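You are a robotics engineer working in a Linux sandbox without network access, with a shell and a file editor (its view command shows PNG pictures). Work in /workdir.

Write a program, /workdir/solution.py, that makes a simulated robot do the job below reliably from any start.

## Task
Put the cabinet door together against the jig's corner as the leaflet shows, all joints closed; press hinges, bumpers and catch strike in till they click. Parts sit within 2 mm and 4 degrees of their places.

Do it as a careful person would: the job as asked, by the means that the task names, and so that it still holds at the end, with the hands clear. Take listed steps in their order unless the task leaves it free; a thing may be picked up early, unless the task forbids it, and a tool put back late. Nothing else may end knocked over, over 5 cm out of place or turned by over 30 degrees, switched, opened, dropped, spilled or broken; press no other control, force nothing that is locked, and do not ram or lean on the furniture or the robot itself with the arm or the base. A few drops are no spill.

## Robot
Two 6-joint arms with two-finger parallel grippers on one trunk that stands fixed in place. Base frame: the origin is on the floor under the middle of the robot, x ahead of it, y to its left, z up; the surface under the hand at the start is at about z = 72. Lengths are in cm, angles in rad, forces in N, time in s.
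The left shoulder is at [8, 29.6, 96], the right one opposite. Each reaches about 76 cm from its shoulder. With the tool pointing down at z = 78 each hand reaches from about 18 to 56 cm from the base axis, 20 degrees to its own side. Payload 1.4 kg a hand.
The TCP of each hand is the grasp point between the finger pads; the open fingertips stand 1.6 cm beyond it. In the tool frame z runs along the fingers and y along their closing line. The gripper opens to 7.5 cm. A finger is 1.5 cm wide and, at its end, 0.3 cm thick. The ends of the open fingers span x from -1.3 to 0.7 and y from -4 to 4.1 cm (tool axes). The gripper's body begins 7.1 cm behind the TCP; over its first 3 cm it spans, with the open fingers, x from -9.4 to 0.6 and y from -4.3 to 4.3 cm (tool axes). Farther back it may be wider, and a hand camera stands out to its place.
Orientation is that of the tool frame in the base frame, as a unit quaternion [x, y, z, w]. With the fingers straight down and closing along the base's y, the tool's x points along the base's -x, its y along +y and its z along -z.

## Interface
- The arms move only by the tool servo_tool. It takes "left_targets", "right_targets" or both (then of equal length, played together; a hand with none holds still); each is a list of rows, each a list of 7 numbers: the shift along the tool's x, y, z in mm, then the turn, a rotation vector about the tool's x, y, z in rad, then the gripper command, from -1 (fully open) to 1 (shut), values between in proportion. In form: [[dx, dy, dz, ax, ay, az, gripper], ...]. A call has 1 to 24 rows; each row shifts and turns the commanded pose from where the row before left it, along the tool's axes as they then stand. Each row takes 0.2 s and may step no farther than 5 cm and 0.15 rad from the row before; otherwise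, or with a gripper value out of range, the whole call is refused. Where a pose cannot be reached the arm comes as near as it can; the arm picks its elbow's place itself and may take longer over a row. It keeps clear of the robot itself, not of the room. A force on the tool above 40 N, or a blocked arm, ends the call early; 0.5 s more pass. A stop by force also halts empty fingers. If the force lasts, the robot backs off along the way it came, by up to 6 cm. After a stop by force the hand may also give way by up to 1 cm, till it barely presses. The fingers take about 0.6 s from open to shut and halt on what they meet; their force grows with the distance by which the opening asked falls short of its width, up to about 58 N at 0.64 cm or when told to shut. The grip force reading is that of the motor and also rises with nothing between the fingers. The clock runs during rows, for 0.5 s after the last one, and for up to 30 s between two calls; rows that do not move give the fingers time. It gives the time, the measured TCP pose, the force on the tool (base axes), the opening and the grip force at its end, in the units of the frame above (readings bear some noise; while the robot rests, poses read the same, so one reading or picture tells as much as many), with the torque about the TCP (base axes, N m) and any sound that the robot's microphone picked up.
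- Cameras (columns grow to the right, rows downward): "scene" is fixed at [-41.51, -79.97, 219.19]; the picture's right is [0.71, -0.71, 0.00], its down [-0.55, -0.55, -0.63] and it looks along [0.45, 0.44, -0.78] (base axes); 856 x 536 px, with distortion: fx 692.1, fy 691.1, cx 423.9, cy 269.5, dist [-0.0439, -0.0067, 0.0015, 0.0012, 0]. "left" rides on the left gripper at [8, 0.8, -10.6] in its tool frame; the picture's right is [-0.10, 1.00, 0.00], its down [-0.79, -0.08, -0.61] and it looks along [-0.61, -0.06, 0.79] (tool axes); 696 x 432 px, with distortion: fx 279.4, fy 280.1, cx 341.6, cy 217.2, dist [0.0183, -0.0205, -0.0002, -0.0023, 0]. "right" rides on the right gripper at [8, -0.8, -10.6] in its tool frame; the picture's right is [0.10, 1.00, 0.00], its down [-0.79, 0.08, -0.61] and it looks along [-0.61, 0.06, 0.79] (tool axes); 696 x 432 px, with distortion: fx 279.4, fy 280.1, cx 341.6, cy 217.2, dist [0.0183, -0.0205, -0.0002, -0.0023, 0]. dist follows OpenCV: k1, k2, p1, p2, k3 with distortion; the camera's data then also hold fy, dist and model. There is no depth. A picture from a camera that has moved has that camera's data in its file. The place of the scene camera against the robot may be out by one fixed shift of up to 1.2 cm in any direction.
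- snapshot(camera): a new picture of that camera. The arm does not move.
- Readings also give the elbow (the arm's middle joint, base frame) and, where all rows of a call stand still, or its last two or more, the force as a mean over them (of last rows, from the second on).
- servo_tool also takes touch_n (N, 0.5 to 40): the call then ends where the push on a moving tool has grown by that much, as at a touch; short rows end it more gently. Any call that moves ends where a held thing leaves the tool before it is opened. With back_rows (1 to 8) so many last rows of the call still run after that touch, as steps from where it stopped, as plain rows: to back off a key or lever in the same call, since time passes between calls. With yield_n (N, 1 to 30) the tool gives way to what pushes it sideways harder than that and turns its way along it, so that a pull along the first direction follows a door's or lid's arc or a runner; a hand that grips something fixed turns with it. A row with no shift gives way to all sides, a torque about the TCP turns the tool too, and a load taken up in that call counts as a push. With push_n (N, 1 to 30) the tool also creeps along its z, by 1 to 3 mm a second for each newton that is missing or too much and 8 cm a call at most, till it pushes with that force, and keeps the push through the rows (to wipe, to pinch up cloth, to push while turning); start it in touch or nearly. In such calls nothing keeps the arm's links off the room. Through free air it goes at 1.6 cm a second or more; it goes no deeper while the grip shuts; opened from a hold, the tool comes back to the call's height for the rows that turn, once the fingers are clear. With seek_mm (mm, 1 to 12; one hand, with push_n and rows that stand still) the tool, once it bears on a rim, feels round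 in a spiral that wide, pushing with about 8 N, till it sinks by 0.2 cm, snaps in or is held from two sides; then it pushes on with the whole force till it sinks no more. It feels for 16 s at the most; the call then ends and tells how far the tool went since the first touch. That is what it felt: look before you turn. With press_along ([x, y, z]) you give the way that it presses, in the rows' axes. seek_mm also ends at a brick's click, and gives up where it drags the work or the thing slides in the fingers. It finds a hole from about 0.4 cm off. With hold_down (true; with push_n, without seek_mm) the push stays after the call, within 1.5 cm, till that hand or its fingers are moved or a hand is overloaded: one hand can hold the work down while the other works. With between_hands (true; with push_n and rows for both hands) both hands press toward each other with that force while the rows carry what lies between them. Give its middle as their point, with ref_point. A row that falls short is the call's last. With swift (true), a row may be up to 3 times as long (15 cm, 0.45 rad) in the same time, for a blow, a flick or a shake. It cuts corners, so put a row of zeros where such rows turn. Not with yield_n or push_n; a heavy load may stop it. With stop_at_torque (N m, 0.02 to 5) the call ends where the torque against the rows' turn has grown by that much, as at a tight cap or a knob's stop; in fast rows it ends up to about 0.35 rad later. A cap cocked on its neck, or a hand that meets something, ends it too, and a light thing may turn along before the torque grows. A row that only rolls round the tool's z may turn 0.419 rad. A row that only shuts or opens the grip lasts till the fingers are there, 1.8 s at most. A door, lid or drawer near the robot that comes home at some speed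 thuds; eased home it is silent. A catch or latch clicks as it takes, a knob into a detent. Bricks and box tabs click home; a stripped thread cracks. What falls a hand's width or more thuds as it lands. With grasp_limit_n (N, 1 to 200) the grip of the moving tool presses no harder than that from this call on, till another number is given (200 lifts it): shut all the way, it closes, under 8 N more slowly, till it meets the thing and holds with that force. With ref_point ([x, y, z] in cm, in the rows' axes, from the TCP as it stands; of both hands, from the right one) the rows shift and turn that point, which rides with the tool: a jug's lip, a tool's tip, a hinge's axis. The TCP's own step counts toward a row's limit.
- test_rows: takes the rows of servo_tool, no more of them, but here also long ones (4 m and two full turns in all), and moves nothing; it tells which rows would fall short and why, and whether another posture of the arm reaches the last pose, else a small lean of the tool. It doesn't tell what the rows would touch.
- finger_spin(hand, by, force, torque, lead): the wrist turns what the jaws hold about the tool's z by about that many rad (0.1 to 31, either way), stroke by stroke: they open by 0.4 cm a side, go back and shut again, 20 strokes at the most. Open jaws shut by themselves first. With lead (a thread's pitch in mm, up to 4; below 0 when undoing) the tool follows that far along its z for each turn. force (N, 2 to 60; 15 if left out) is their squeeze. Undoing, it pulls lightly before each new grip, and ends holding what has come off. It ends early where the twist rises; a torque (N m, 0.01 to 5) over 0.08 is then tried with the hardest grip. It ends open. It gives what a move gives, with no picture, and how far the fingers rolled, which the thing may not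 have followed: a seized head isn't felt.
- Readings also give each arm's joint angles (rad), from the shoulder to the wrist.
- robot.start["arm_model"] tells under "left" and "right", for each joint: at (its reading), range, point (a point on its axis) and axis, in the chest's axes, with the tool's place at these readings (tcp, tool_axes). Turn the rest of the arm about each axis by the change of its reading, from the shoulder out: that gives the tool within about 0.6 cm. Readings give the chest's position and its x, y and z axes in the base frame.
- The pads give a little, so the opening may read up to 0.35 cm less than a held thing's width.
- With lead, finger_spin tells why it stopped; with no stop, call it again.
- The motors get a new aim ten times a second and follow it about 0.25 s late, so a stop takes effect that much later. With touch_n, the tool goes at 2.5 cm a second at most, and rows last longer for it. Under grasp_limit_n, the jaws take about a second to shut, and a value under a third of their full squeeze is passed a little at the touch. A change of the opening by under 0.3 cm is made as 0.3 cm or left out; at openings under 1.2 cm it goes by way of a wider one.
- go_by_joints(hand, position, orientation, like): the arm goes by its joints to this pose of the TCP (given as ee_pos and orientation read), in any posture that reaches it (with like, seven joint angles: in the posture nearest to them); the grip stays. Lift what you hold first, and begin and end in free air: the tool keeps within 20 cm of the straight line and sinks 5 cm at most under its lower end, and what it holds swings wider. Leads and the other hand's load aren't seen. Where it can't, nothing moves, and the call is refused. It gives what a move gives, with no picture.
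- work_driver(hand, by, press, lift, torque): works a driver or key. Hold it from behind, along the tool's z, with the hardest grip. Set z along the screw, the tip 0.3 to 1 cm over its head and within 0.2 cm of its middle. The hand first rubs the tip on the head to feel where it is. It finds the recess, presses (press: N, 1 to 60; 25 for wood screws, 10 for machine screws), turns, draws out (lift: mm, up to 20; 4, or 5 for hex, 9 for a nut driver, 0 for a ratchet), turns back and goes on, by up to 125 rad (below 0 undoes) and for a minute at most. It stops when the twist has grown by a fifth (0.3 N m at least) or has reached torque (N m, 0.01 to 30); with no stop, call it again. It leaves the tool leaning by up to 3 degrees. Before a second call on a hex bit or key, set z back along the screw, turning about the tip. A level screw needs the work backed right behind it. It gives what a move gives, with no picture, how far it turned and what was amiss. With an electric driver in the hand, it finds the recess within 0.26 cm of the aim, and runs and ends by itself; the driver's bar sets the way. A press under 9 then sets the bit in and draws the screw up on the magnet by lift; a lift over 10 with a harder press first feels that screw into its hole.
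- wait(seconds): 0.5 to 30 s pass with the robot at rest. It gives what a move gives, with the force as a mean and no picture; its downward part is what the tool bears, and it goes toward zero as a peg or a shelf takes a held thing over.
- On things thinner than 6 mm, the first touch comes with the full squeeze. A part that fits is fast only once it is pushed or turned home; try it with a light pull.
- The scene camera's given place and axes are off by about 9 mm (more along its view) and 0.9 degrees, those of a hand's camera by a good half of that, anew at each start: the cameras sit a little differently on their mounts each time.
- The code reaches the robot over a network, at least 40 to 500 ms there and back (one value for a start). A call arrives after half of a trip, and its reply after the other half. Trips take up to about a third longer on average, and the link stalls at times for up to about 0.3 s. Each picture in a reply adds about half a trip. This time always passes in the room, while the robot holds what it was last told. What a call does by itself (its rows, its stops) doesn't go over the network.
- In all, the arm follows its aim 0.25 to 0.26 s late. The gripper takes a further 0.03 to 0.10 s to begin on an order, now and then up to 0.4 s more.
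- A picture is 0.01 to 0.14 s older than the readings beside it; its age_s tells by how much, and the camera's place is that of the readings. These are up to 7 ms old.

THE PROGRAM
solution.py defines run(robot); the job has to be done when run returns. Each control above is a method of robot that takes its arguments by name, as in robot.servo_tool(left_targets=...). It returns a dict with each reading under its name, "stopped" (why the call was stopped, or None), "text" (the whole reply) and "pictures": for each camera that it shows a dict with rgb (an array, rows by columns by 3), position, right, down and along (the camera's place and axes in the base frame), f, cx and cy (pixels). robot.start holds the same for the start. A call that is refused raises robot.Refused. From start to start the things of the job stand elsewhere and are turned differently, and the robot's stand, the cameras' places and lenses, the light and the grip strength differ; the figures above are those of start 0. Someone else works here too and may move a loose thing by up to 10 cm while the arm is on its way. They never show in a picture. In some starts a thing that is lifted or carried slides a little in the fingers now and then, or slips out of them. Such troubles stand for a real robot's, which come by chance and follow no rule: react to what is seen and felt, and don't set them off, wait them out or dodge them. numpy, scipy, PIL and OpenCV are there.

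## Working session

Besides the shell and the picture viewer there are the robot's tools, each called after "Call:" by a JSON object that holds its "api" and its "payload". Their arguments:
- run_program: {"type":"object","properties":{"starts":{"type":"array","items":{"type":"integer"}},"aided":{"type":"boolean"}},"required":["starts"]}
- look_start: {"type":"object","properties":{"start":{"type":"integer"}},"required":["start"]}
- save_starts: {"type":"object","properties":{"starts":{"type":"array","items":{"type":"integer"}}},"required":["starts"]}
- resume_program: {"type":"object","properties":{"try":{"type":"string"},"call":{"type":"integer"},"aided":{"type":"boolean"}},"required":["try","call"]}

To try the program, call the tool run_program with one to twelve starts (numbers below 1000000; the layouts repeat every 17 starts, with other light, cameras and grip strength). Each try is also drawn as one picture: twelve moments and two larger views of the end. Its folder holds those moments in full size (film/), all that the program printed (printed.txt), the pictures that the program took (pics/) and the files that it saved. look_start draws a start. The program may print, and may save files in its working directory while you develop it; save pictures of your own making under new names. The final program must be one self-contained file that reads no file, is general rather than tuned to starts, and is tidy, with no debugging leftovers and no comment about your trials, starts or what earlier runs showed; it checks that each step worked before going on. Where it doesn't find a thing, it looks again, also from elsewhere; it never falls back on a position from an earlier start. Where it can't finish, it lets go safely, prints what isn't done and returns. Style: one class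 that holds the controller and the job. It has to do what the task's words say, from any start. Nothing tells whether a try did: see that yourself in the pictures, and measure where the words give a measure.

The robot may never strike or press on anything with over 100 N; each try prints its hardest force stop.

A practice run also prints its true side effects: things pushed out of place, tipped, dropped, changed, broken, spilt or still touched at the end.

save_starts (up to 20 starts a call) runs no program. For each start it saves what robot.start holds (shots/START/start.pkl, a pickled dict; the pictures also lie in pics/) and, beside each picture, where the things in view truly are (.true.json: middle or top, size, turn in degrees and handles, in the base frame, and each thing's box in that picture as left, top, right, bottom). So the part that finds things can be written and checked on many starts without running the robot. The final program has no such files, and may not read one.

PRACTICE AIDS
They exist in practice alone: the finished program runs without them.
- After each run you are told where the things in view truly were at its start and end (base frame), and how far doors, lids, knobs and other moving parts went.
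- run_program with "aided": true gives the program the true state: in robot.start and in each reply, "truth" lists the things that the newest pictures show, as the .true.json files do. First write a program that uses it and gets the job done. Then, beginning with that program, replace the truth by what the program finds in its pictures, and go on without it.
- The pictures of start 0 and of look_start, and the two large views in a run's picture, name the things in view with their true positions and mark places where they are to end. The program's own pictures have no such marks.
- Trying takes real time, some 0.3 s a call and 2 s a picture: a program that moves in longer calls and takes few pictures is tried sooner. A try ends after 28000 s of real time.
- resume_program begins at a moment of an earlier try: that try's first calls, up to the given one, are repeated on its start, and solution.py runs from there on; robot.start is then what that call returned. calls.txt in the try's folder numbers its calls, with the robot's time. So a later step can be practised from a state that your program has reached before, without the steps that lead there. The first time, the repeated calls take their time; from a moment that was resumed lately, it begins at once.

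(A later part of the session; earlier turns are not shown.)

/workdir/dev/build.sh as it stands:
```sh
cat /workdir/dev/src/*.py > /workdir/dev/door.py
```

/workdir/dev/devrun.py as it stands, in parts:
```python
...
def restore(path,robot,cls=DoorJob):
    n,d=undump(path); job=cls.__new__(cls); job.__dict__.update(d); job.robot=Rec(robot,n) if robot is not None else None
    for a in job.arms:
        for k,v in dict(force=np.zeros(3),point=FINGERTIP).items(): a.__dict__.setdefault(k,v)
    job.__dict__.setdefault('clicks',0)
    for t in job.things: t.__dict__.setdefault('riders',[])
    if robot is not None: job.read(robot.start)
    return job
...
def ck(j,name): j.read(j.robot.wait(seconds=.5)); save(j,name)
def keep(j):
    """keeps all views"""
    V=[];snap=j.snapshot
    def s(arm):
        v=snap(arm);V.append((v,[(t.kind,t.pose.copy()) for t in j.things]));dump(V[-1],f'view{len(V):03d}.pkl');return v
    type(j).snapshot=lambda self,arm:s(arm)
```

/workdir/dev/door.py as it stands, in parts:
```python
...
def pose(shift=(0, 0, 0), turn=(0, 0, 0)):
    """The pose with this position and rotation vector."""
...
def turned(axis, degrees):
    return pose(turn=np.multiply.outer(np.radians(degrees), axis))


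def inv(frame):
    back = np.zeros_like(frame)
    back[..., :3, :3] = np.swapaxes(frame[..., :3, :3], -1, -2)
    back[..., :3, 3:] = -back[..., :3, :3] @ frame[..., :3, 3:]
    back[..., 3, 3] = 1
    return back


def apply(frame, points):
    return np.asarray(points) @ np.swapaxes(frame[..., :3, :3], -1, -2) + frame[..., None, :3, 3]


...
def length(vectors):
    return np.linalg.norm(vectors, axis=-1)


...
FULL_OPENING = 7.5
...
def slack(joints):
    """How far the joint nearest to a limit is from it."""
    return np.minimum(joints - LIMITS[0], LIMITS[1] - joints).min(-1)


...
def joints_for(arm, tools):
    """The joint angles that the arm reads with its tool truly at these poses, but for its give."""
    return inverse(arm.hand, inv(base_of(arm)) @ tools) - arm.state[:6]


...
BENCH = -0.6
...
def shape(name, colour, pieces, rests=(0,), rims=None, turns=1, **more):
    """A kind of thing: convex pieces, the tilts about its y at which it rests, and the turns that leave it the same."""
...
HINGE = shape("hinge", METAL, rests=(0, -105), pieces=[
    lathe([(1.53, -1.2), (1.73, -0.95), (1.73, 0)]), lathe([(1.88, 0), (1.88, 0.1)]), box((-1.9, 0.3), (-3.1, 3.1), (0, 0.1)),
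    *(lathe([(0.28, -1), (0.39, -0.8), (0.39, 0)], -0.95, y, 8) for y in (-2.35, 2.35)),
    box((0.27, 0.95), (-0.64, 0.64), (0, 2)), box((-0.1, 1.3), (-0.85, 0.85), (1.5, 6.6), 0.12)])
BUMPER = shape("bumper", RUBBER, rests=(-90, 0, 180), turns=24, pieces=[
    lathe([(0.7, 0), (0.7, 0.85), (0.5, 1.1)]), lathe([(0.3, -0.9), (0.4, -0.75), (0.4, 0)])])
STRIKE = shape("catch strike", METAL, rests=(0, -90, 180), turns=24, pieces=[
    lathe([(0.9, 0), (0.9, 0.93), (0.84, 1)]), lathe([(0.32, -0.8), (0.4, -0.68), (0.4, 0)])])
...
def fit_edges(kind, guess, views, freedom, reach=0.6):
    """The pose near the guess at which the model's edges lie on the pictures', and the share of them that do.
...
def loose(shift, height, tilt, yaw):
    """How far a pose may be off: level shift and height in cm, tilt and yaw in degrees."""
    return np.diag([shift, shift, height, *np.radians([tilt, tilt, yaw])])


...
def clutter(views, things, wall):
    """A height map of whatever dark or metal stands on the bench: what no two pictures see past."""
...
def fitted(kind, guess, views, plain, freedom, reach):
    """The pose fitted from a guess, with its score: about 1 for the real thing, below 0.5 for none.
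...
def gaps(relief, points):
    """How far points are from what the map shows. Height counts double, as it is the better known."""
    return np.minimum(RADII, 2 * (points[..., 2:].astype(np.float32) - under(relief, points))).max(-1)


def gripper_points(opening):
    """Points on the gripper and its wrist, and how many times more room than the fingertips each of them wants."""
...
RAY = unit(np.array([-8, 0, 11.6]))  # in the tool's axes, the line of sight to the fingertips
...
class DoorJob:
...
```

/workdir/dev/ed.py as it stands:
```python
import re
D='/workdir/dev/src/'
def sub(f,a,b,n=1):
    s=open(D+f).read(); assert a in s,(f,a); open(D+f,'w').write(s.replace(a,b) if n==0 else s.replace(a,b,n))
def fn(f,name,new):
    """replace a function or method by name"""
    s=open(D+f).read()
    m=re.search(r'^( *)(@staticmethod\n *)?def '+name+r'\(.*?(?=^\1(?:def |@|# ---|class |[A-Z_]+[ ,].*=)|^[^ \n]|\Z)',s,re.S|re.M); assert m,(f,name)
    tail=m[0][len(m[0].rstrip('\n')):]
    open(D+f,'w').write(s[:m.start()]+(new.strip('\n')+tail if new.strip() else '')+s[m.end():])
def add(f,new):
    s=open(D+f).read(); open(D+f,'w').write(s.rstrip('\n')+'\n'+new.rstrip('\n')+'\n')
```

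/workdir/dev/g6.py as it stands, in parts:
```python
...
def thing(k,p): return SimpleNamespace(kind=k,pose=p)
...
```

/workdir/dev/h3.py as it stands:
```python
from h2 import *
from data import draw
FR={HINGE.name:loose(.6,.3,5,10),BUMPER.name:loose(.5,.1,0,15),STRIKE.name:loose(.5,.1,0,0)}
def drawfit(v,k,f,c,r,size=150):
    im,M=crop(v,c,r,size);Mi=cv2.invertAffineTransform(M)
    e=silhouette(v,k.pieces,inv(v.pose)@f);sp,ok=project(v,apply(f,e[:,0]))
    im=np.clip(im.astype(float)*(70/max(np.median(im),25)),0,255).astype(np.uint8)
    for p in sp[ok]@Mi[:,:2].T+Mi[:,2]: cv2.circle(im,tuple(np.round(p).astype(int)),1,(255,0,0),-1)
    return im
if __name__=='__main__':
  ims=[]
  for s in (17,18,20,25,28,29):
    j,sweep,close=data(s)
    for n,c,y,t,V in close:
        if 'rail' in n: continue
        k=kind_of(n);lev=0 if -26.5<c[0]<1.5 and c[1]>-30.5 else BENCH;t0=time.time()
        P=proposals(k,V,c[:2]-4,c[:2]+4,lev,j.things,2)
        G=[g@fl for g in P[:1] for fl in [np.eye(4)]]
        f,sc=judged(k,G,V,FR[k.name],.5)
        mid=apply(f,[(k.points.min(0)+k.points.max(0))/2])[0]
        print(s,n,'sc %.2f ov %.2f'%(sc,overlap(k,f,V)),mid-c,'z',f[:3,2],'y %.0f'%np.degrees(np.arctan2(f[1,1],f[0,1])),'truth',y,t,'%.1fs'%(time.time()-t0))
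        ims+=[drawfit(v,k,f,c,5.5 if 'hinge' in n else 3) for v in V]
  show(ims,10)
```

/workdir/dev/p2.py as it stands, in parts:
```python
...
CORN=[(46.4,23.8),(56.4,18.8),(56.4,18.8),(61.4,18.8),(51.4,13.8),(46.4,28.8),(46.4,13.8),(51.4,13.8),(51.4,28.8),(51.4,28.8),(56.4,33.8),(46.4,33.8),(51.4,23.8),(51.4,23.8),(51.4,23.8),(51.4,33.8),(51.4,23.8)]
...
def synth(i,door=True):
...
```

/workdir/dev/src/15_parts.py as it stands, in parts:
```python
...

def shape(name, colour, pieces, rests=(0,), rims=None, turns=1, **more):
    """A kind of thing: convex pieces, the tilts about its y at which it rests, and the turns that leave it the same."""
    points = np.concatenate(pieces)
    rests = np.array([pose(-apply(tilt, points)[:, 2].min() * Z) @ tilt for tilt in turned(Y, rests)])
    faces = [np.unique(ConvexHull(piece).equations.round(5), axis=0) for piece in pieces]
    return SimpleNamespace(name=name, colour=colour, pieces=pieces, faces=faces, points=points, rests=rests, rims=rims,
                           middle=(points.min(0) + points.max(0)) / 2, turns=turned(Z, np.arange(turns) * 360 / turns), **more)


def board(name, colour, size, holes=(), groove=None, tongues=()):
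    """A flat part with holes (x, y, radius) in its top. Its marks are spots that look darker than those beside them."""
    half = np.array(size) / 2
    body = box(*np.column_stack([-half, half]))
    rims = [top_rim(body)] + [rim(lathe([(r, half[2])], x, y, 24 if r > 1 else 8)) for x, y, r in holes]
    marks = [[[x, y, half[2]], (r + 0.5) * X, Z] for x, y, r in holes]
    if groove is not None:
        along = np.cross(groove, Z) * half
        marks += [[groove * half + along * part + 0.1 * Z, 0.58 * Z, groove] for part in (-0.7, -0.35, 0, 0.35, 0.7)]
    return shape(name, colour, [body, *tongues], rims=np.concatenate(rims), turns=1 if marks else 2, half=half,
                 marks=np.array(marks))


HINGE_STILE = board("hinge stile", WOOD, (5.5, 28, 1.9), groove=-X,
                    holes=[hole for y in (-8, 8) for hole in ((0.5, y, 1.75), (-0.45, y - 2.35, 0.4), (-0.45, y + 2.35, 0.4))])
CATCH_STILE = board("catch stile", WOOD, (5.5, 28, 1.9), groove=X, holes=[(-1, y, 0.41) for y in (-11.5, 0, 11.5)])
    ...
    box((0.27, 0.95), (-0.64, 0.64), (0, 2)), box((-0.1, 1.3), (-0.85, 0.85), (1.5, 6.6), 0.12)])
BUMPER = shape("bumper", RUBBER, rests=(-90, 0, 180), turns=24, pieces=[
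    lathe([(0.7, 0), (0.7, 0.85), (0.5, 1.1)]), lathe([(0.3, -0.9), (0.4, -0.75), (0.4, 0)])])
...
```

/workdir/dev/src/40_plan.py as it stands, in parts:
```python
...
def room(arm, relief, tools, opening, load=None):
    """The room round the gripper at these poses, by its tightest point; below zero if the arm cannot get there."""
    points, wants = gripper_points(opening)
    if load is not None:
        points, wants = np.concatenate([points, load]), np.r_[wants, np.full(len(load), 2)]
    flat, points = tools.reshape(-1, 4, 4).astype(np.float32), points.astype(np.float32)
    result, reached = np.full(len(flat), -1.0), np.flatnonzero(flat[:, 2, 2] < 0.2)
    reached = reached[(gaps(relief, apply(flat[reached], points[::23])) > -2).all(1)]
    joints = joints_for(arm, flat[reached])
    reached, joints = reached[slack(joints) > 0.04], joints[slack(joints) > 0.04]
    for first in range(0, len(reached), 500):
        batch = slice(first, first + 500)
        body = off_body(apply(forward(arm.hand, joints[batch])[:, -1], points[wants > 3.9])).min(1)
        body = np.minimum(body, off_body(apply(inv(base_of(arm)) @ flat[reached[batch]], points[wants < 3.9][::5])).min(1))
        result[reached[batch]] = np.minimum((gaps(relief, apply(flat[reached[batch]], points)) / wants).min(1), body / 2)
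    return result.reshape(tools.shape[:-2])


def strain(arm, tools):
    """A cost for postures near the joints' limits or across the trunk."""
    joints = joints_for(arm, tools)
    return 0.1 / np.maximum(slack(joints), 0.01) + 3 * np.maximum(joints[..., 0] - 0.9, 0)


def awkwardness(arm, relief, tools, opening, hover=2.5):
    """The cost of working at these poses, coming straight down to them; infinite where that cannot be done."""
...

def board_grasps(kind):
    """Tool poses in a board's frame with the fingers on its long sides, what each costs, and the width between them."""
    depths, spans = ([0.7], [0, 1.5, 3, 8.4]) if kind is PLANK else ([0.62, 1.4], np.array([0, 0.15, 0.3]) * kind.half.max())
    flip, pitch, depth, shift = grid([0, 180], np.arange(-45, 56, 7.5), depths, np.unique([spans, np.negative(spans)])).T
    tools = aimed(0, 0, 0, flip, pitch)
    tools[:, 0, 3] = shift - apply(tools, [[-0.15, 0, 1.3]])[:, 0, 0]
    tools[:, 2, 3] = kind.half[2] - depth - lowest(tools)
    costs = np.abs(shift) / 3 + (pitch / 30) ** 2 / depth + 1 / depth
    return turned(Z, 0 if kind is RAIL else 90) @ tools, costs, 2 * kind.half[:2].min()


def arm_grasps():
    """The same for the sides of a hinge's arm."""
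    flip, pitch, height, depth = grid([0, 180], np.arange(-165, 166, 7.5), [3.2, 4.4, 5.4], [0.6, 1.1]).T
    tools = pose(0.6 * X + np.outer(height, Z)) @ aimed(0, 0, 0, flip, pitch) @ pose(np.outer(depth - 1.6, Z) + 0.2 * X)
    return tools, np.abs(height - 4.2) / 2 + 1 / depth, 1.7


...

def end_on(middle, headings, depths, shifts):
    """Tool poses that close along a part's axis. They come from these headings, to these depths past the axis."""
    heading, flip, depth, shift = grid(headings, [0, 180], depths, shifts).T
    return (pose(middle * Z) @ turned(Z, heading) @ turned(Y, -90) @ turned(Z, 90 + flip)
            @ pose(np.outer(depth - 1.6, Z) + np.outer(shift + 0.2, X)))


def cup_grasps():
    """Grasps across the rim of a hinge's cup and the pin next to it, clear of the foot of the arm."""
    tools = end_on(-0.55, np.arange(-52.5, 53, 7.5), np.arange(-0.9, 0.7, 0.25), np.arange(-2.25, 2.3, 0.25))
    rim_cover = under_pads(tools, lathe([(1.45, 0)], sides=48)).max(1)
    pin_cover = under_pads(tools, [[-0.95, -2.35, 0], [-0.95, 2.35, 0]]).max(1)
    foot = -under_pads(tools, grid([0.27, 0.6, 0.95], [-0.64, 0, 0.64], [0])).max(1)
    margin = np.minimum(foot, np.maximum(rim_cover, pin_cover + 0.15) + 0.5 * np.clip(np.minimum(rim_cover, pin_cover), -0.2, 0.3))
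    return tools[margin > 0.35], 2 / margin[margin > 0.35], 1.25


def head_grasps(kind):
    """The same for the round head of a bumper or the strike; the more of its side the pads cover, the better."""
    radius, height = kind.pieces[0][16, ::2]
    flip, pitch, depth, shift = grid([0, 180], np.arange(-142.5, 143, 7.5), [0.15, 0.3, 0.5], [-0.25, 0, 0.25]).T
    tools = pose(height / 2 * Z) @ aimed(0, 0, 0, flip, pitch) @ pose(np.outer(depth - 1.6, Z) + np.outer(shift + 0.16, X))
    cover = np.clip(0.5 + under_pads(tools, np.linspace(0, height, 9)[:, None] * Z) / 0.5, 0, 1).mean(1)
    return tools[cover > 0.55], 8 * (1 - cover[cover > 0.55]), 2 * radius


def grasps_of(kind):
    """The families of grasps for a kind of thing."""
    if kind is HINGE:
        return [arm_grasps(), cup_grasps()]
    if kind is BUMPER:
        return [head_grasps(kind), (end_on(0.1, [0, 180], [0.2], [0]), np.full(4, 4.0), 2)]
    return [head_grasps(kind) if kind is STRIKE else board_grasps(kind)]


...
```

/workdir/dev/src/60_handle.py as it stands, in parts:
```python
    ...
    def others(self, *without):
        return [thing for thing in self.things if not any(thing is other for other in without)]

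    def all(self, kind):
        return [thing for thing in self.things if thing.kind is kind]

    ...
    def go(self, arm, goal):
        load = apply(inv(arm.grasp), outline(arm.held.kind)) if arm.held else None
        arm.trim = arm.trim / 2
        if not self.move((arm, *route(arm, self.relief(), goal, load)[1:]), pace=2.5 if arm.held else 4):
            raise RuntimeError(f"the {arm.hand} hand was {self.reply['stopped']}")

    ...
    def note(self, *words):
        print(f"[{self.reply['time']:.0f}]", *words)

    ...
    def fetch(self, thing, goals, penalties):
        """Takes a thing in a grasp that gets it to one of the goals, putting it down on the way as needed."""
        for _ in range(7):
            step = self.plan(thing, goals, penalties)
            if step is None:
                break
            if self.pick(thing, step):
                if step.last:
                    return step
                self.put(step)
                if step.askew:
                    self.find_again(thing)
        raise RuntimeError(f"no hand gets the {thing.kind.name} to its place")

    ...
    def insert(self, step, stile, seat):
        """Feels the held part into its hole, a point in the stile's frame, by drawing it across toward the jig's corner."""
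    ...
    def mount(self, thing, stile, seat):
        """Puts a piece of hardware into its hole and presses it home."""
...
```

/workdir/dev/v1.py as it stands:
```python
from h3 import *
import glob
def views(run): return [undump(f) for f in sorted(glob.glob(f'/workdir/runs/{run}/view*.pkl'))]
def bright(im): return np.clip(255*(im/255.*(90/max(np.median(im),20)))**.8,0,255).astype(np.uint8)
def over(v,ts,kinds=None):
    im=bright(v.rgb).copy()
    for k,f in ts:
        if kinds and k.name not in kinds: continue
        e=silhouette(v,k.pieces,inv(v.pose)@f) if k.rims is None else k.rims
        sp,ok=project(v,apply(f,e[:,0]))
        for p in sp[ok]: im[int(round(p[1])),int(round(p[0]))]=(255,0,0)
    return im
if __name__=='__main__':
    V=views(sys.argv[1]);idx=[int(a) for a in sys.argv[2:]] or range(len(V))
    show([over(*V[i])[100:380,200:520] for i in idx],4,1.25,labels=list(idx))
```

```bash
cd /workdir/dev; cat > e.py <<'EOF'
from ed import *
f='60_handle.py'
fn(f,'plan','''
    def plan(self, thing, goals, penalties, skews=(0,), spacing=7.5):
        """The first step of the cheapest way to one of the goals: the hand, its grasp and opening, and where to let go.

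        A thing that is taken askew, by one of these angles about the vertical, is only laid down again.
        """
        kind, (grasps, costs, widths) = thing.kind, grasps_of(thing.kind, spacing)
        relief, around = self.relief(thing), self.relief()
        turns, blind = kind.turns[:12], 6 if kind is HINGE else 14
        goals, penalties = (goals[:, None] @ turns).reshape(-1, 4, 4), np.repeat(penalties, len(turns))

        def holding(frames, relief, spare, blindness=0):
            tools = frames[:, None] @ grasps
            efforts = np.full((2, *tools.shape[:2]), np.inf)
            for (arm, effort), width in itertools.product(zip(self.arms, efforts), np.unique(widths)):
                level = (widths == width) & (np.abs(tools[..., 2, 1]) < 0.3)
                effort[level] = awkwardness(arm, relief, tools[level], min(width + spare, FULL_OPENING))
            return efforts + blindness * (kind.rims is None) * (1 + tools[..., 2, :3] @ RAY) ** 2

        def taking(skew):
            pivot = pose(apply(thing.pose, [4.4 * Z if kind is HINGE else kind.middle])[0])
            starts = pivot @ turned(Z, skew) @ inv(pivot) @ thing.pose @ turns
            spares = np.array([0.6, 1.1, 1.9]) + abs(skew) * length(kind.points).max() ** 0.5 / 42
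            extra = 30 * (starts[:, None] @ grasps)[..., 2, 1] ** 2 + abs(skew) / 8 + costs
            extra = np.where(np.isinf(holding(starts, relief, 0)) | (widths < 1.3) & (skew != 0), np.inf, extra)
            return np.stack([holding(starts, around, spare, blind) + extra for spare in spares], 1), starts, spares, skew

        takes, starts, spares, skew = min(map(taking, skews), key=lambda way: way[0].min())
        first = takes.min((1, 2))
        if np.isinf(first.min()):
            return None
        stops, remaining, holds = goals, penalties, holding(goals, relief, 0.35, 4)
        if kind.rims is None:
            holds += (12 if kind is HINGE else 24) * (1 + (goals[:, None] @ grasps)[..., 2, 2])
        if skew or (first[:, None] + holds + remaining[:, None]).min() > 17:
            stages = self.stages(thing, relief)
            between_holds = holding(stages, relief, 1.1, 1)
            stops, holds = np.concatenate([goals, stages]), np.concatenate([holds, between_holds], 1)
            retakes = between_holds + blind * (kind.rims is None) * (1 + (stages[:, None] @ grasps)[..., 2, :3] @ RAY) ** 2 + costs + 8
            remaining = np.r_[penalties, np.full(len(stages), np.inf)]
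            for _ in range(3):
                remaining[len(goals):] = (retakes + (holds + remaining[:, None]).min(1)[:, None]).min((0, 2))
        if skew:
            remaining[(np.arange(len(stops)) < len(goals)) | (np.abs(stops[:, 2, 2] - thing.pose[2, 2]) > 0.3)] = np.inf
        total = first[:, None] + holds + remaining[:, None]
        side, stop, grasp = np.unravel_index(total.argmin(), total.shape)
        spare, start = np.unravel_index(takes[side, :, :, grasp].argmin(), takes.shape[1:3])
        self.note("plan", kind.name, self.arms[side].hand[0], "%.1f = %.1f+%.1f+%.1f+%.1f" % (total.min(), first[side, grasp] - costs[grasp], costs[grasp], holds[side, stop, grasp], remaining[stop]), "GOAL" if stop < len(goals) else "stage", stops[stop][:3, 3].round(1), stops[stop][2, 2].round(1),
                  "z", (starts[start] @ grasps[grasp])[:3, 2].round(2), (stops[stop] @ grasps[grasp])[:3, 2].round(2), "cam", (starts[start] @ grasps[grasp])[2, 0].round(1), (stops[stop] @ grasps[grasp])[2, 0].round(1), "w", widths[grasp], spares[spare].round(1), "SKEW %d" % skew if skew else "")
        if np.isinf(total.min()):
            return None
        return SimpleNamespace(arm=self.arms[side], take=inv(thing.pose) @ starts[start] @ grasps[grasp], grasp=grasps[grasp],
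                               width=widths[grasp], opening=widths[grasp] + spares[spare], askew=skew != 0,
                               release=stops[stop], last=stop < len(goals))
''')
sub(f,'step = self.plan(thing, goals, penalties)','step = self.plan(thing, goals, penalties) or self.plan(thing, goals, penalties, np.arange(-60, 61, 10), 3)')
f='40_plan.py'
fn(f,'strain','''
def strain(arm, tools):
    """A cost for postures near the joints' limits, across the trunk or at full stretch."""
    joints = joints_for(arm, tools)
    return 0.1 / np.maximum(slack(joints), 0.01) + 5 * (np.maximum(joints[..., 0] - 0.8, 0) + np.maximum(0.9 - joints[..., 2], 0))
''')
fn(f,'grasps_of','''
def grasps_of(kind, spacing):
    """All grasps for a kind of thing, at pitches so many degrees apart, with their costs and widths."""
    pitches = np.arange(-165, 166, spacing)
    if kind.rims is not None:
        families = [board_grasps(kind, pitches[np.abs(pitches - 5) < 52])]
    elif kind is HINGE:
        families = [arm_grasps(pitches), cup_grasps(pitches[np.abs(pitches) < 53])]
    else:
        families = [head_grasps(kind, pitches[np.abs(pitches) < 143])] + [(end_on(0.1, [0, 180], [0.2], [0]), np.full(4, 4), 2)] * (kind is BUMPER)
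    return [np.concatenate(part) for part in zip(*((tools, costs, np.full(len(tools), width)) for tools, costs, width in families))]
''')
sub(f,'def board_grasps(kind):','def board_grasps(kind, pitches):');sub(f,'np.arange(-45, 56, 7.5)','pitches')
sub(f,'def arm_grasps():','def arm_grasps(pitches):');sub(f,'np.arange(-165, 166, 7.5)','pitches')
sub(f,'def cup_grasps():','def cup_grasps(headings):');sub(f,'np.arange(-52.5, 53, 7.5)','headings')
sub(f,'def head_grasps(kind):','def head_grasps(kind, pitches):');sub(f,'np.arange(-142.5, 143, 7.5)','pitches')
sub(f,'''    flat, points = tools.reshape(-1, 4, 4)''','''    flat, points = tools.reshape(-1, 4, 4)''')
EOF
python3 e.py; sh build.sh; cat > p3.py <<'EOF'
from p2 import *
G={STRIKE.name:[[-21.25,-14,2.3]],BUMPER.name:[[-21.25,-2.5,2.35],[-21.25,-25.5,2.35]],HINGE.name:[[-2.25,-6,1.9],[-2.25,-22,1.9]]}
DoorJob.note=lambda s,*w:print('  ',*w[2:])
for i in map(int,sys.argv[1:]):
    j=synth(i);print('layout',i,CORN[i]); j.clutter[(j.clutter<4)]=BENCH
    for t in j.things:
        if t.kind.rims is None and -27<t.pose[0,3]<2 and t.pose[1,3]>-31: j.things=j.others(t)
    for k in (HINGE,STRIKE,BUMPER):
        for t,g in zip(j.all(k),G[k.name]):
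            t0=time.time();print(k.name,t.pose[:3,3].round(1),t.pose[:3,2].round(1))
            for _ in range(4):
                s=j.plan(t,pose([g]),np.zeros(1)) or j.plan(t,pose([g]),np.zeros(1),np.arange(-60,61,10),3)
                if s is None: print('   FAIL');break
                t.pose=s.release
                if s.last: break
            if time.time()-t0>12: print("   %.1fs"%(time.time()-t0))
EOF
(python3 p3.py 3 16 2 9 0 1 4 5 > o1.txt &  python3 p3.py 6 7 8 10 11 12 13 14 15 > o2.txt; wait); cat o1.txt o2.txt | grep -E -B1 "FAIL|SKEW|s$|layout|w 1.25" | cut -c1-150; tail -3 o1.txt o2.txt
```

```text
layout 3 (61.4, 18.8)
--
hinge [ 16.2 -54.6   1.3] [-0.6 -0.7 -0.3]
   r 56.3 = 18.4+1.8+2.2+34.0 stage [-11.5 -47.5   1.3] -0.3 z [ 0.73 -0.14 -0.67] [ 0.37  0.64 -0.67] cam -0.7 -0.7 w 1.7 4.8 SKEW -60
--
   l 3.1 = 1.3+0.4+1.4+0.0 GOAL [-21.2  -2.5   2.4] 1.0 z [ 0.    0.13 -0.99] [-0.07 -0.11 -0.99] cam 0.1 0.1 w 1.4 1.1 
layout 16 (51.4, 23.8)
--
hinge [ 16.6 -36.6   1.3] [-0.2 -0.9 -0.3]
   r 37.7 = 6.6+1.8+1.1+28.2 stage [-16.5 -40.    1.3] -0.3 z [ 0.25  0.62 -0.74] [ 0.    0.67 -0.74] cam 0.7 0.7 w 1.7 2.5 SKEW -10
--
   r 7.6 = 3.2+1.5+2.9+0.0 GOAL [ -2.2 -22.    1.9] 1.0 z [-0.   -0.38 -0.92] [ 0.38  0.   -0.92] cam -0.4 -0.4 w 1.7 1.9 
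   16.3s
--
   l 3.5 = 1.7+0.4+1.4+0.0 GOAL [-21.2  -2.5   2.4] 1.0 z [-0.07 -0.11 -0.99] [-0.09  0.09 -0.99] cam 0.1 0.1 w 1.4 1.9 
   12.4s
--
   l 24.0 = 13.1+2.3+8.7+0.0 GOAL [-21.2 -25.5   2.4] 1.0 z [ 0.53 -0.46 -0.71] [-0.5  -0.5  -0.71] cam -0.7 0.7 w 1.4 1.1 
layout 2 (56.4, 18.8)
--
bumper [ 17.6 -39.4   0.1] [-0.3 -0.9  0. ]
   r 49.6 = 20.6+1.1+2.7+25.2 stage [ -6.5 -32.5   0.1] 0.0 z [ 0.7   0.25 -0.67] [ 0.    0.74 -0.67] cam -0.7 -0.7 w 1.4 1.9 SKEW -50
--
   r 4.2 = 1.2+0.4+2.7+0.0 GOAL [-21.2  -2.5   2.4] 1.0 z [ 0.07 -0.25 -0.97] [-0.13  0.22 -0.97] cam 0.3 0.3 w 1.4 1.1 
   18.5s
layout 9 (51.4, 28.8)
--
bumper [ 16.7 -44.1   0.1] [0.5 0.8 0. ]
   r 44.5 = 15.3+1.1+3.7+24.4 stage [-16.5 -32.5   0.1] 0.0 z [ 0.62  0.33 -0.71] [ 0.61 -0.35 -0.71] cam -0.7 -0.7 w 1.4 1.4 SKEW -30
--
   l 3.2 = 1.4+0.4+1.4+0.0 GOAL [-21.2  -2.5   2.4] 1.0 z [-0.13 -0.   -0.99] [-0.13  0.   -0.99] cam 0.1 0.1 w 1.4 1.1 
   18.3s
layout 0 (46.4, 23.8)
--
   r 3.1 = 1.3+0.4+1.4+0.0 GOAL [-21.2 -25.5   2.4] 1.0 z [-0.   -0.13 -0.99] [-0.11  0.07 -0.99] cam 0.1 0.1 w 1.4 1.1 
layout 1 (56.4, 18.8)
--
   r 4.2 = 1.2+0.4+2.7+0.0 GOAL [-21.2  -2.5   2.4] 1.0 z [ 0.07 -0.25 -0.97] [-0.13  0.22 -0.97] cam 0.3 0.3 w 1.4 1.1 
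layout 4 (51.4, 13.8)
--
   r 3.7 = 1.3+0.4+2.0+0.0 GOAL [-21.2  -2.5   2.4] 1.0 z [-0.03 -0.13 -0.99] [-0.11  0.07 -0.99] cam 0.1 0.1 w 1.4 1.1 
layout 5 (46.4, 28.8)
--
   l 3.5 = 1.7+0.4+1.3+0.0 GOAL [-21.2  -2.5   2.4] 1.0 z [ 0.  0. -1.] [ 0.  0. -1.] cam -0.0 -0.0 w 1.4 1.9 
   14.4s
layout 6 (46.4, 13.8)
--
   l inf = inf+2.4+inf+0.0 GOAL [-21.2 -25.5   2.4] 1.0 z [-0.77  0.08 -0.63] [-0.63  0.    0.78] cam 0.8 0.6 w 1.4 0.6 
   FAIL
   18.0s
layout 7 (51.4, 13.8)
--
   r 3.1 = 1.3+0.4+1.4+0.0 GOAL [-21.2 -25.5   2.4] 1.0 z [-0.03 -0.13 -0.99] [-0.11  0.07 -0.99] cam 0.1 0.1 w 1.4 1.1 
layout 8 (51.4, 28.8)
--
   l 3.2 = 1.4+0.4+1.4+0.0 GOAL [-21.2  -2.5   2.4] 1.0 z [-0.13 -0.   -0.99] [-0.13  0.   -0.99] cam 0.1 0.1 w 1.4 1.1 
   13.1s
--
   r 3.2 = 1.3+0.4+1.4+0.0 GOAL [-21.2 -25.5   2.4] 1.0 z [ 0.07 -0.11 -0.99] [-0.11  0.07 -0.99] cam 0.1 0.1 w 1.4 1.9 
layout 10 (56.4, 33.8)
--
hinge [ 11.9 -50.9   1.3] [-0.5  0.8 -0.3]
   r 42.7 = 6.7+4.4+1.5+30.1 stage [ -6.5 -40.    1.3] -0.3 z [ 0.55  0.05 -0.84] [ 0.22  0.5  -0.84] cam -0.5 -0.5 w 1.25 1.9 
--
   l 3.2 = 1.4+0.4+1.4+0.0 GOAL [-21.2  -2.5   2.4] 1.0 z [ 0.    0.13 -0.99] [-0.07 -0.11 -0.99] cam 0.1 0.1 w 1.4 1.1 
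layout 11 (46.4, 33.8)
--
   l 3.2 = 1.4+0.4+1.4+0.0 GOAL [-21.2  -2.5   2.4] 1.0 z [ 0.    0.13 -0.99] [-0.13  0.   -0.99] cam 0.1 0.1 w 1.4 1.1 
layout 12 (51.4, 23.8)
hinge [ 10.5 -38.    1.3] [-0.5  0.8 -0.3]
   r 44.7 = 8.2+4.7+1.8+30.0 stage [ -6.5 -40.    1.3] -0.3 z [ 0.7   0.21 -0.68] [ 0.71 -0.18 -0.68] cam -0.7 -0.7 w 1.25 1.9 
--
hinge [ 10.9 -56.4   1.3] [-0.1  1.  -0.3]
   r 42.1 = 6.2+4.4+1.5+30.0 stage [-11.5 -47.5   1.3] -0.3 z [ 0.52 -0.18 -0.84] [ 0.5  -0.22 -0.84] cam -0.5 -0.5 w 1.25 1.9 
--
   r 3.1 = 1.3+0.4+1.4+0.0 GOAL [-21.2 -25.5   2.4] 1.0 z [ 0.03 -0.13 -0.99] [-0.11  0.07 -0.99] cam 0.1 0.1 w 1.4 1.1 
layout 13 (51.4, 23.8)
--
   r 3.1 = 1.3+0.4+1.4+0.0 GOAL [-21.2 -25.5   2.4] 1.0 z [ 0.03 -0.13 -0.99] [-0.11  0.07 -0.99] cam 0.1 0.1 w 1.4 1.1 
layout 14 (51.4, 23.8)
--
   r 3.7 = 1.3+0.5+1.9+0.0 GOAL [-21.2 -14.    2.3] 1.0 z [-0.03  0.13 -0.99] [-0.11  0.07 -0.99] cam 0.1 0.1 w 1.8 1.1 
layout 15 (51.4, 33.8)tail: option used in invalid context -- 3
```

```bash
cd /workdir/dev; cat > e.py <<'EOF'
from ed import *
f='15_parts.py'
sub(f,'rims=None, turns=1, **more','rims=None, turns=(0,), **more')
sub(f,'turns=turned(Z, np.arange(turns) * 360 / turns)','turns=turned(Z, turns)')
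sub(f,'turns=1 if marks else 2','turns=(0,) if marks else (0, 180)')
sub(f,'turns=24','turns=np.arange(-90, 90, 15)',0)
sub('60_handle.py','turns, blind = kind.turns[:12], 6','turns, blind = kind.turns, 6')
EOF
python3 e.py; sh build.sh; python3 p3.py 6 | cut -c1-150; cat > ../solution.py <<'EOF'
import sys; sys.path.insert(0,'/workdir/dev')
from devrun import *
def run(robot):
    j=restore('/workdir/runs/030_start7/ck_s.pkl',robot); keep(j)
    hs,cs=j.all(HINGE_STILE)[0],j.all(CATCH_STILE)[0];cs.riders=j.all(STRIKE)
    try:
        j.mount(j.all(HINGE)[0],hs,np.array([.5,8,.95])); ck(j,'h')
        j.mount(j.all(BUMPER)[0],cs,np.array([-1,-11.5,.95])); ck(j,'b')
    except Exception:
        import traceback; traceback.print_exc(file=sys.stdout); ck(j,'x')
EOF
```

```text
layout 6 (46.4, 13.8)
hinge [  6.2 -59.6   1.3] [ 0.4  0.9 -0.3]
   r 34.2 = 1.6+1.4+1.2+30.1 stage [-16.5 -40.    1.3] -0.3 z [ 0.  0. -1.] [-0. -0. -1.] cam -0.0 -0.0 w 1.7 1.9 
   r 22.3 = 1.7+2.2+2.7+15.8 stage [-11.5 -47.5   0.6] 1.0 z [-0.35  0.61 -0.71] [ 0.43  0.75 -0.5 ] cam 0.7 -0.9 w 1.7 1.9 
   r 8.4 = 3.2+1.0+4.2+0.0 GOAL [-2.2 -6.   1.9] 1.0 z [-0.13 -0.22 -0.97] [ 0.26  0.   -0.97] cam -0.3 -0.3 w 1.7 1.9 
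hinge [ 11.6 -58.6   1.3] [ 0.9 -0.5 -0.3]
   r 34.5 = 4.1+2.2+1.5+26.7 stage [-16.5 -40.    1.3] -0.3 z [ 0.44 -0.23 -0.87] [ 0.25 -0.43 -0.87] cam -0.5 -0.5 w 1.7 1.1 
   r 18.9 = 1.7+2.2+2.7+12.4 stage [-11.5 -47.5   0.6] 1.0 z [-0.35  0.61 -0.71] [ 0.43  0.75 -0.5 ] cam 0.7 -0.9 w 1.7 1.9 
   r 4.6 = 1.7+1.5+1.4+0.0 GOAL [ -2.2 -22.    1.9] 1.0 z [-0. -0. -1.] [ 0.  0. -1.] cam -0.0 -0.0 w 1.7 1.9 
bumper [  0.1 -51.8   0.1] [0.2 1.  0. ]
   r 24.0 = 13.0+2.3+8.7+0.0 GOAL [-21.2  -2.5   2.4] 1.0 z [-0.12 -0.7  -0.71] [-0.5   0.5  -0.71] cam -0.7 0.7 w 1.4 0.6 
bumper [ 12.2 -35.9   0.1] [-1.   0.1  0. ]
   r 37.4 = 8.3+1.6+1.2+26.3 stage [ -6.5 -32.5   0.1] 0.0 z [ 0.16  0.24 -0.96] [ 0.    0.13 -0.99] cam -0.1 -0.1 w 1.4 0.6 
   r 18.3 = 2.9+2.3+1.9+11.2 stage [ -6.5 -32.5   0.3] 1.0 z [ 0.    0.71 -0.71] [ 0.    0.71 -0.71] cam 0.7 -0.7 w 1.4 0.6 
   r 3.1 = 1.3+0.4+1.4+0.0 GOAL [-21.2 -25.5   2.4] 1.0 z [-0.07  0.11 -0.99] [-0.13  0.   -0.99] cam 0.1 0.1 w 1.4 1.9 
```

Call:
{"api": "resume_program", "payload": {"try": "030_start7", "call": 479}}

```text
start 7: the program ran to its end; ended at 752 s after 9 calls; force stops 0; side effects: pd hinge2 is still touched; picture: runs/033_start7/film.png
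truly, at the start (base frame, cm): hinge stile middle [40.6, 30.8, 72.9], turned -1.0 degrees; catch stile middle [37.5, 21.2, 72.9], turned -179.0 degrees; door rail middle [30.2, 39.6, 72.9], turned -101.0 degrees; door rail middle [54.0, 41.6, 72.9], turned -90.0 degrees; door plank middle [34.0, -21.6, 73.2], turned 4.0 degrees; door plank middle [35.8, -28.9, 73.2], turned 4.0 degrees; door plank middle [33.3, -36.6, 73.2], turned -4.0 degrees; cup hinge middle [52.1, -35.3, 73.1], turned 18.0 degrees; cup hinge middle [59.2, -45.1, 73.1], turned 178.0 degrees; press-in bumper middle [38.7, -44.2, 72.7], turned -24.0 degrees; catch strike middle [51.4, -28.1, 72.9], turned -115.0 degrees; press-in bumper middle [65.3, -31.5, 72.7], turned -179.0 degrees; leg socket middle [32.5, -58.5, 74.0], turned -97.0 degrees; leg socket middle [41.5, -58.5, 74.0], turned -82.0 degrees; leg socket middle [32.5, -67.5, 74.0], turned -85.0 degrees; leg socket middle [41.5, -67.5, 74.0], turned -93.0 degrees
truly, at the end (base frame, cm): hinge stile middle [49.0, 0.0, 73.5], turned -90.0 degrees; catch stile middle [31.5, -0.1, 73.5], turned -90.0 degrees; door rail middle [40.2, 11.5, 73.5], turned -90.0 degrees; door rail middle [40.2, -11.3, 73.5], turned 90.0 degrees; door plank middle [44.8, 0.1, 73.5], turned 90.0 degrees; door plank middle [40.4, 0.1, 73.5], turned 90.0 degrees; door plank middle [35.9, 0.1, 73.5], turned -90.0 degrees; cup hinge middle [52.1, -35.3, 73.1], turned 18.0 degrees; cup hinge middle [60.2, -47.1, 73.1], turned -161.0 degrees; catch strike middle [30.5, -0.1, 74.5], turned 139.0 degrees; press-in bumper middle [65.3, -31.5, 72.7], turned -179.0 degrees; cabinet leg middle [50.2, -49.8, 75.7], turned -90.0 degrees; cabinet leg middle [50.2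, -56.2, 75.7], turned -90.0 degrees; cabinet leg middle [50.2, -62.6, 75.7], turned -90.0 degrees; leg socket middle [41.5, -58.5, 74.0], turned -82.0 degrees; cabinet leg middle [50.2, -69.0, 75.7], turned -90.0 degrees
[733] plan hinge r 47.8 = 9.8+5.5+5.9+26.6 stage [-16.5  10.    1.3] -0.3 z [ 0.61 -0.27 -0.75] [ 0.63  0.13 -0.77] cam -0.6 -0.6 w 1.25 1.9 
[744]   fit hinge 0.56 [ 0.54 -0.11  0.    0.   -0.   -0.01] [  8.08 -61.62   1.19]
[750]  closed 0.0 [ 0.88 -0.28  1.46 -0.01 -0.04  0.  ]
Traceback (most recent call last):
  File "solution.py", line 7, in run
    j.mount(j.all(HINGE)[0],hs,np.array([.5,8,.95])); ck(j,'h')
    ~~~~~~~^^^^^^^^^^^^^^^^^^^^^^^^^^^^^^^^^^^^^^^^^
  File "/workdir/dev/door.py", line 1702, in mount
    step = self.fetch(thing, pose([[0, 0, 0 if thing.kind is HINGE else 0.4]]) @ goal, np.zeros(1))
  File "/workdir/dev/door.py", line 1605, in fetch
    if self.pick(thing, step):
       ~~~~~~~~~^^^^^^^^^^^^^
  File "/workdir/dev/door.py", line 1564, in pick
    raise RuntimeError(f"the fingers missed the {kind.name}")
RuntimeError: the fingers missed the hinge
CHECKPOINT x call 488 t 752.0
```

```bash
cd /workdir/dev; ls ../runs/033_start7; cat > e.py <<'EOF'
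from v1 import *
V=views('033_start7')
show([over(*V[0],['hinge'])],1,1.6)
v=V[0][0];print(v.pose, v.opening)
EOF
python3 e.py
```

```text
calls.txt
ck_x.pkl
film
film.png
pics
printed.txt
solution.py
view001.pkl
[[ -0.011   0.249   0.968  -8.27 ]
 [  0.937   0.341  -0.077 -60.59 ]
 [ -0.35    0.906  -0.237   9.796]
 [  0.      0.      0.      1.   ]] 3.2
```

View /workdir/v/a.png

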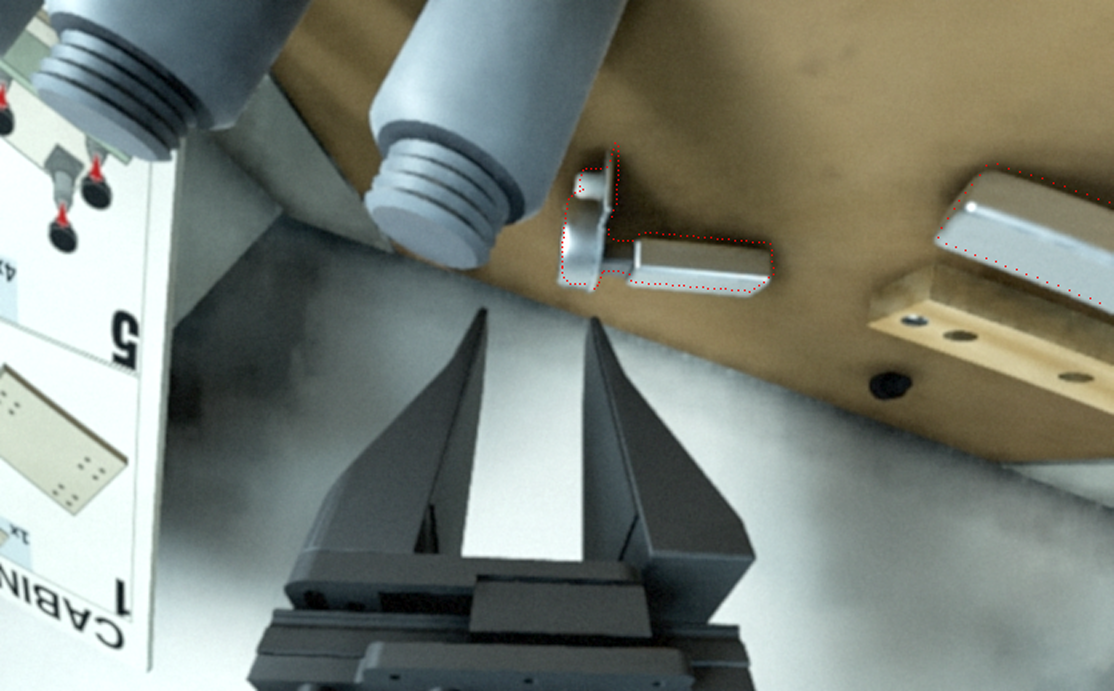

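```bash
cd /workdir/runs/033_start7; ls film; cat calls.txt | tail -12; cd /workdir/dev; cat > e.py <<'EOF'
from v1 import *
import glob
fs=sorted(glob.glob('/workdir/runs/033_start7/film/*.png'));print(fs)
ims=[cv2.imread(f)[...,::-1] for f in fs];print(ims[0].shape)
show([im for im in ims[-4:]],2,1)
j=restore('/workdir/runs/033_start7/ck_x.pkl',None)
a=j.right;print(a.tool);t=j.all(HINGE)[0];print(t.pose); print(inv(t.pose)@a.tool)
P,W=gripper_points(3.2);g=gaps(j.relief(),apply(a.tool,P));b=np.argsort(g)[:5];print(g[b],P[b],apply(a.tool,P)[b])
EOF
python3 e.py
```

```text
00_732s.png
01_732s.png
02_732s.png
03_732s.png
04_732s.png
05_732s.png
06_752s.png
07_752s.png
08_752s.png
09_752s.png
10_752s.png
11_752s.png
477 730.0 s servo_tool
478 732.2 s servo_tool
479 733.3 s wait
480 737.7 s servo_tool
481 742.5 s servo_tool
482 743.5 s wait
483 743.6 s snapshot
484 745.8 s servo_tool
485 748.2 s servo_tool
486 749.6 s servo_tool
487 750.9 s servo_tool
488 752.0 s wait
['/workdir/runs/033_start7/film/00_732s.png', '/workdir/runs/033_start7/film/01_732s.png', '/workdir/runs/033_start7/film/02_732s.png', '/workdir/runs/033_start7/film/03_732s.png', '/workdir/runs/033_start7/film/04_732s.png', '/workdir/runs/033_start7/film/05_732s.png', '/workdir/runs/033_start7/film/06_752s.png', '/workdir/runs/033_start7/film/07_752s.png', '/workdir/runs/033_start7/film/08_752s.png', '/workdir/runs/033_start7/film/09_752s.png', '/workdir/runs/033_start7/film/10_752s.png', '/workdir/runs/033_start7/film/11_752s.png']
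(400, 640, 3)
[[ -0.782   0.07    0.62    5.712]
 [ -0.134   0.952  -0.277 -61.973]
 [ -0.609  -0.299  -0.734   2.32 ]
 [  0.      0.      0.      1.   ]]
[[  0.003   0.998   0.067   8.085]
 [  0.296  -0.065   0.953 -61.623]
 [  0.955   0.017  -0.296   1.195]
 [  0.      0.      0.      1.   ]]
[[-0.624 -0.004 -0.781  0.963]
 [-0.781  0.003  0.624 -2.326]
 [ 0.     1.    -0.005 -0.825]
 [ 0.     0.     0.     1.   ]]
[-1.417 -1.414  0.     0.     0.   ] [[-0.9    1.735  1.6  ]
 [-0.9    1.6    1.6  ]
 [-0.41   1.6    1.6  ]
 [-1.05   1.6    1.25 ]
 [-1.05   1.763  1.25 ]] [[  7.529 -60.644   1.174]
 [  7.519 -60.772   1.215]
 [  7.136 -60.838   0.916]
 [  7.419 -60.655   1.563]
 [  7.431 -60.501   1.515]]
```

View /workdir/v/a.png

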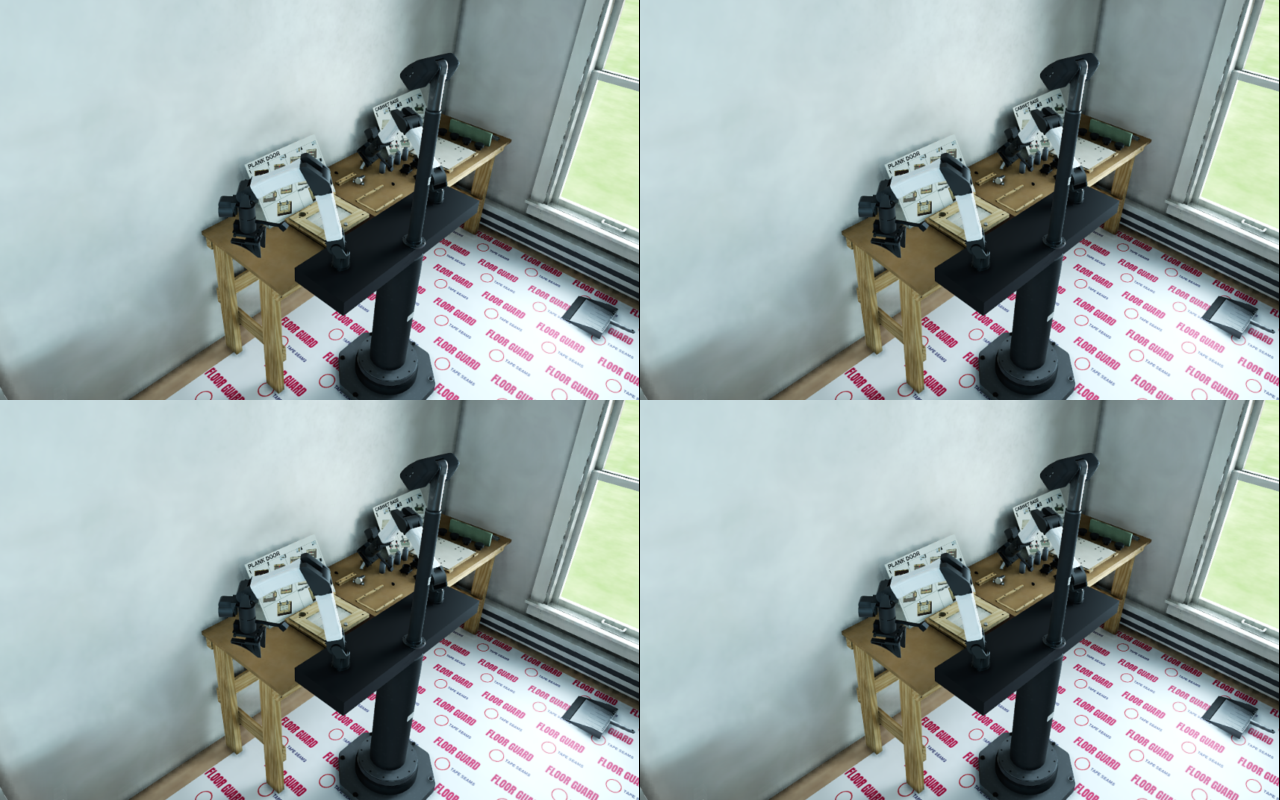

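```bash
cd /workdir/dev; cat > e.py <<'EOF'
from v1 import *
V=views('033_start7');v,ts=V[0]
j=restore('/workdir/runs/030_start7/ck_s.pkl',None);t=j.all(HINGE)[0]
ims=[]
for fr in (loose(.6,0,0,10),loose(.6,.4,0,10),loose(.6,.4,3,10)):
  for rep in range(2):
    g=t.pose if rep==0 else f
    f,s=fitted(HINGE,g,[v],[v],fr,.6);print(s,apply(f,[HINGE.middle])[0],f[:3,2],apply(f,HINGE.points)[:,2].min(), fit_edges(HINGE,f,[v],fr,.3)[1])
  ims.append(over(v,[(HINGE,f)])[70:210,330:500])
show(ims,3,2.5)
print(HINGE.rests[1], apply(HINGE.rests[1],[HINGE.middle]))
EOF
python3 e.py
```

```text
0.5412323919379409 [  8.266 -59.053   0.387] [ 0.067  0.953 -0.296] -0.8286272415328357 0.695059064651034
0.5399078341715904 [  8.269 -59.049   0.387] [ 0.067  0.953 -0.296] -0.8286272415328357 0.702147388792153
0.4872866420422577 [  7.486 -59.019   0.776] [ 0.063  0.953 -0.296] -0.43923901402651744 0.8079311524068733
0.48399747690749434 [  7.47  -59.021   0.785] [ 0.064  0.953 -0.296] -0.4302358782609037 0.8027058464130293
0.5095023674671071 [  7.537 -59.017   0.755] [ 0.052  0.959 -0.28 ] -0.45251078013378443 0.8178616041638443
0.5098554830056803 [  7.54  -59.018   0.756] [ 0.052  0.958 -0.28 ] -0.4639237731309782 0.8466120777825199
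[[-0.259  0.    -0.966  0.   ]
 [ 0.     1.     0.     0.   ]
 [ 0.966  0.    -0.259  1.861]
 [ 0.     0.     0.     1.   ]] [[-2.605  0.     1.153]]
```

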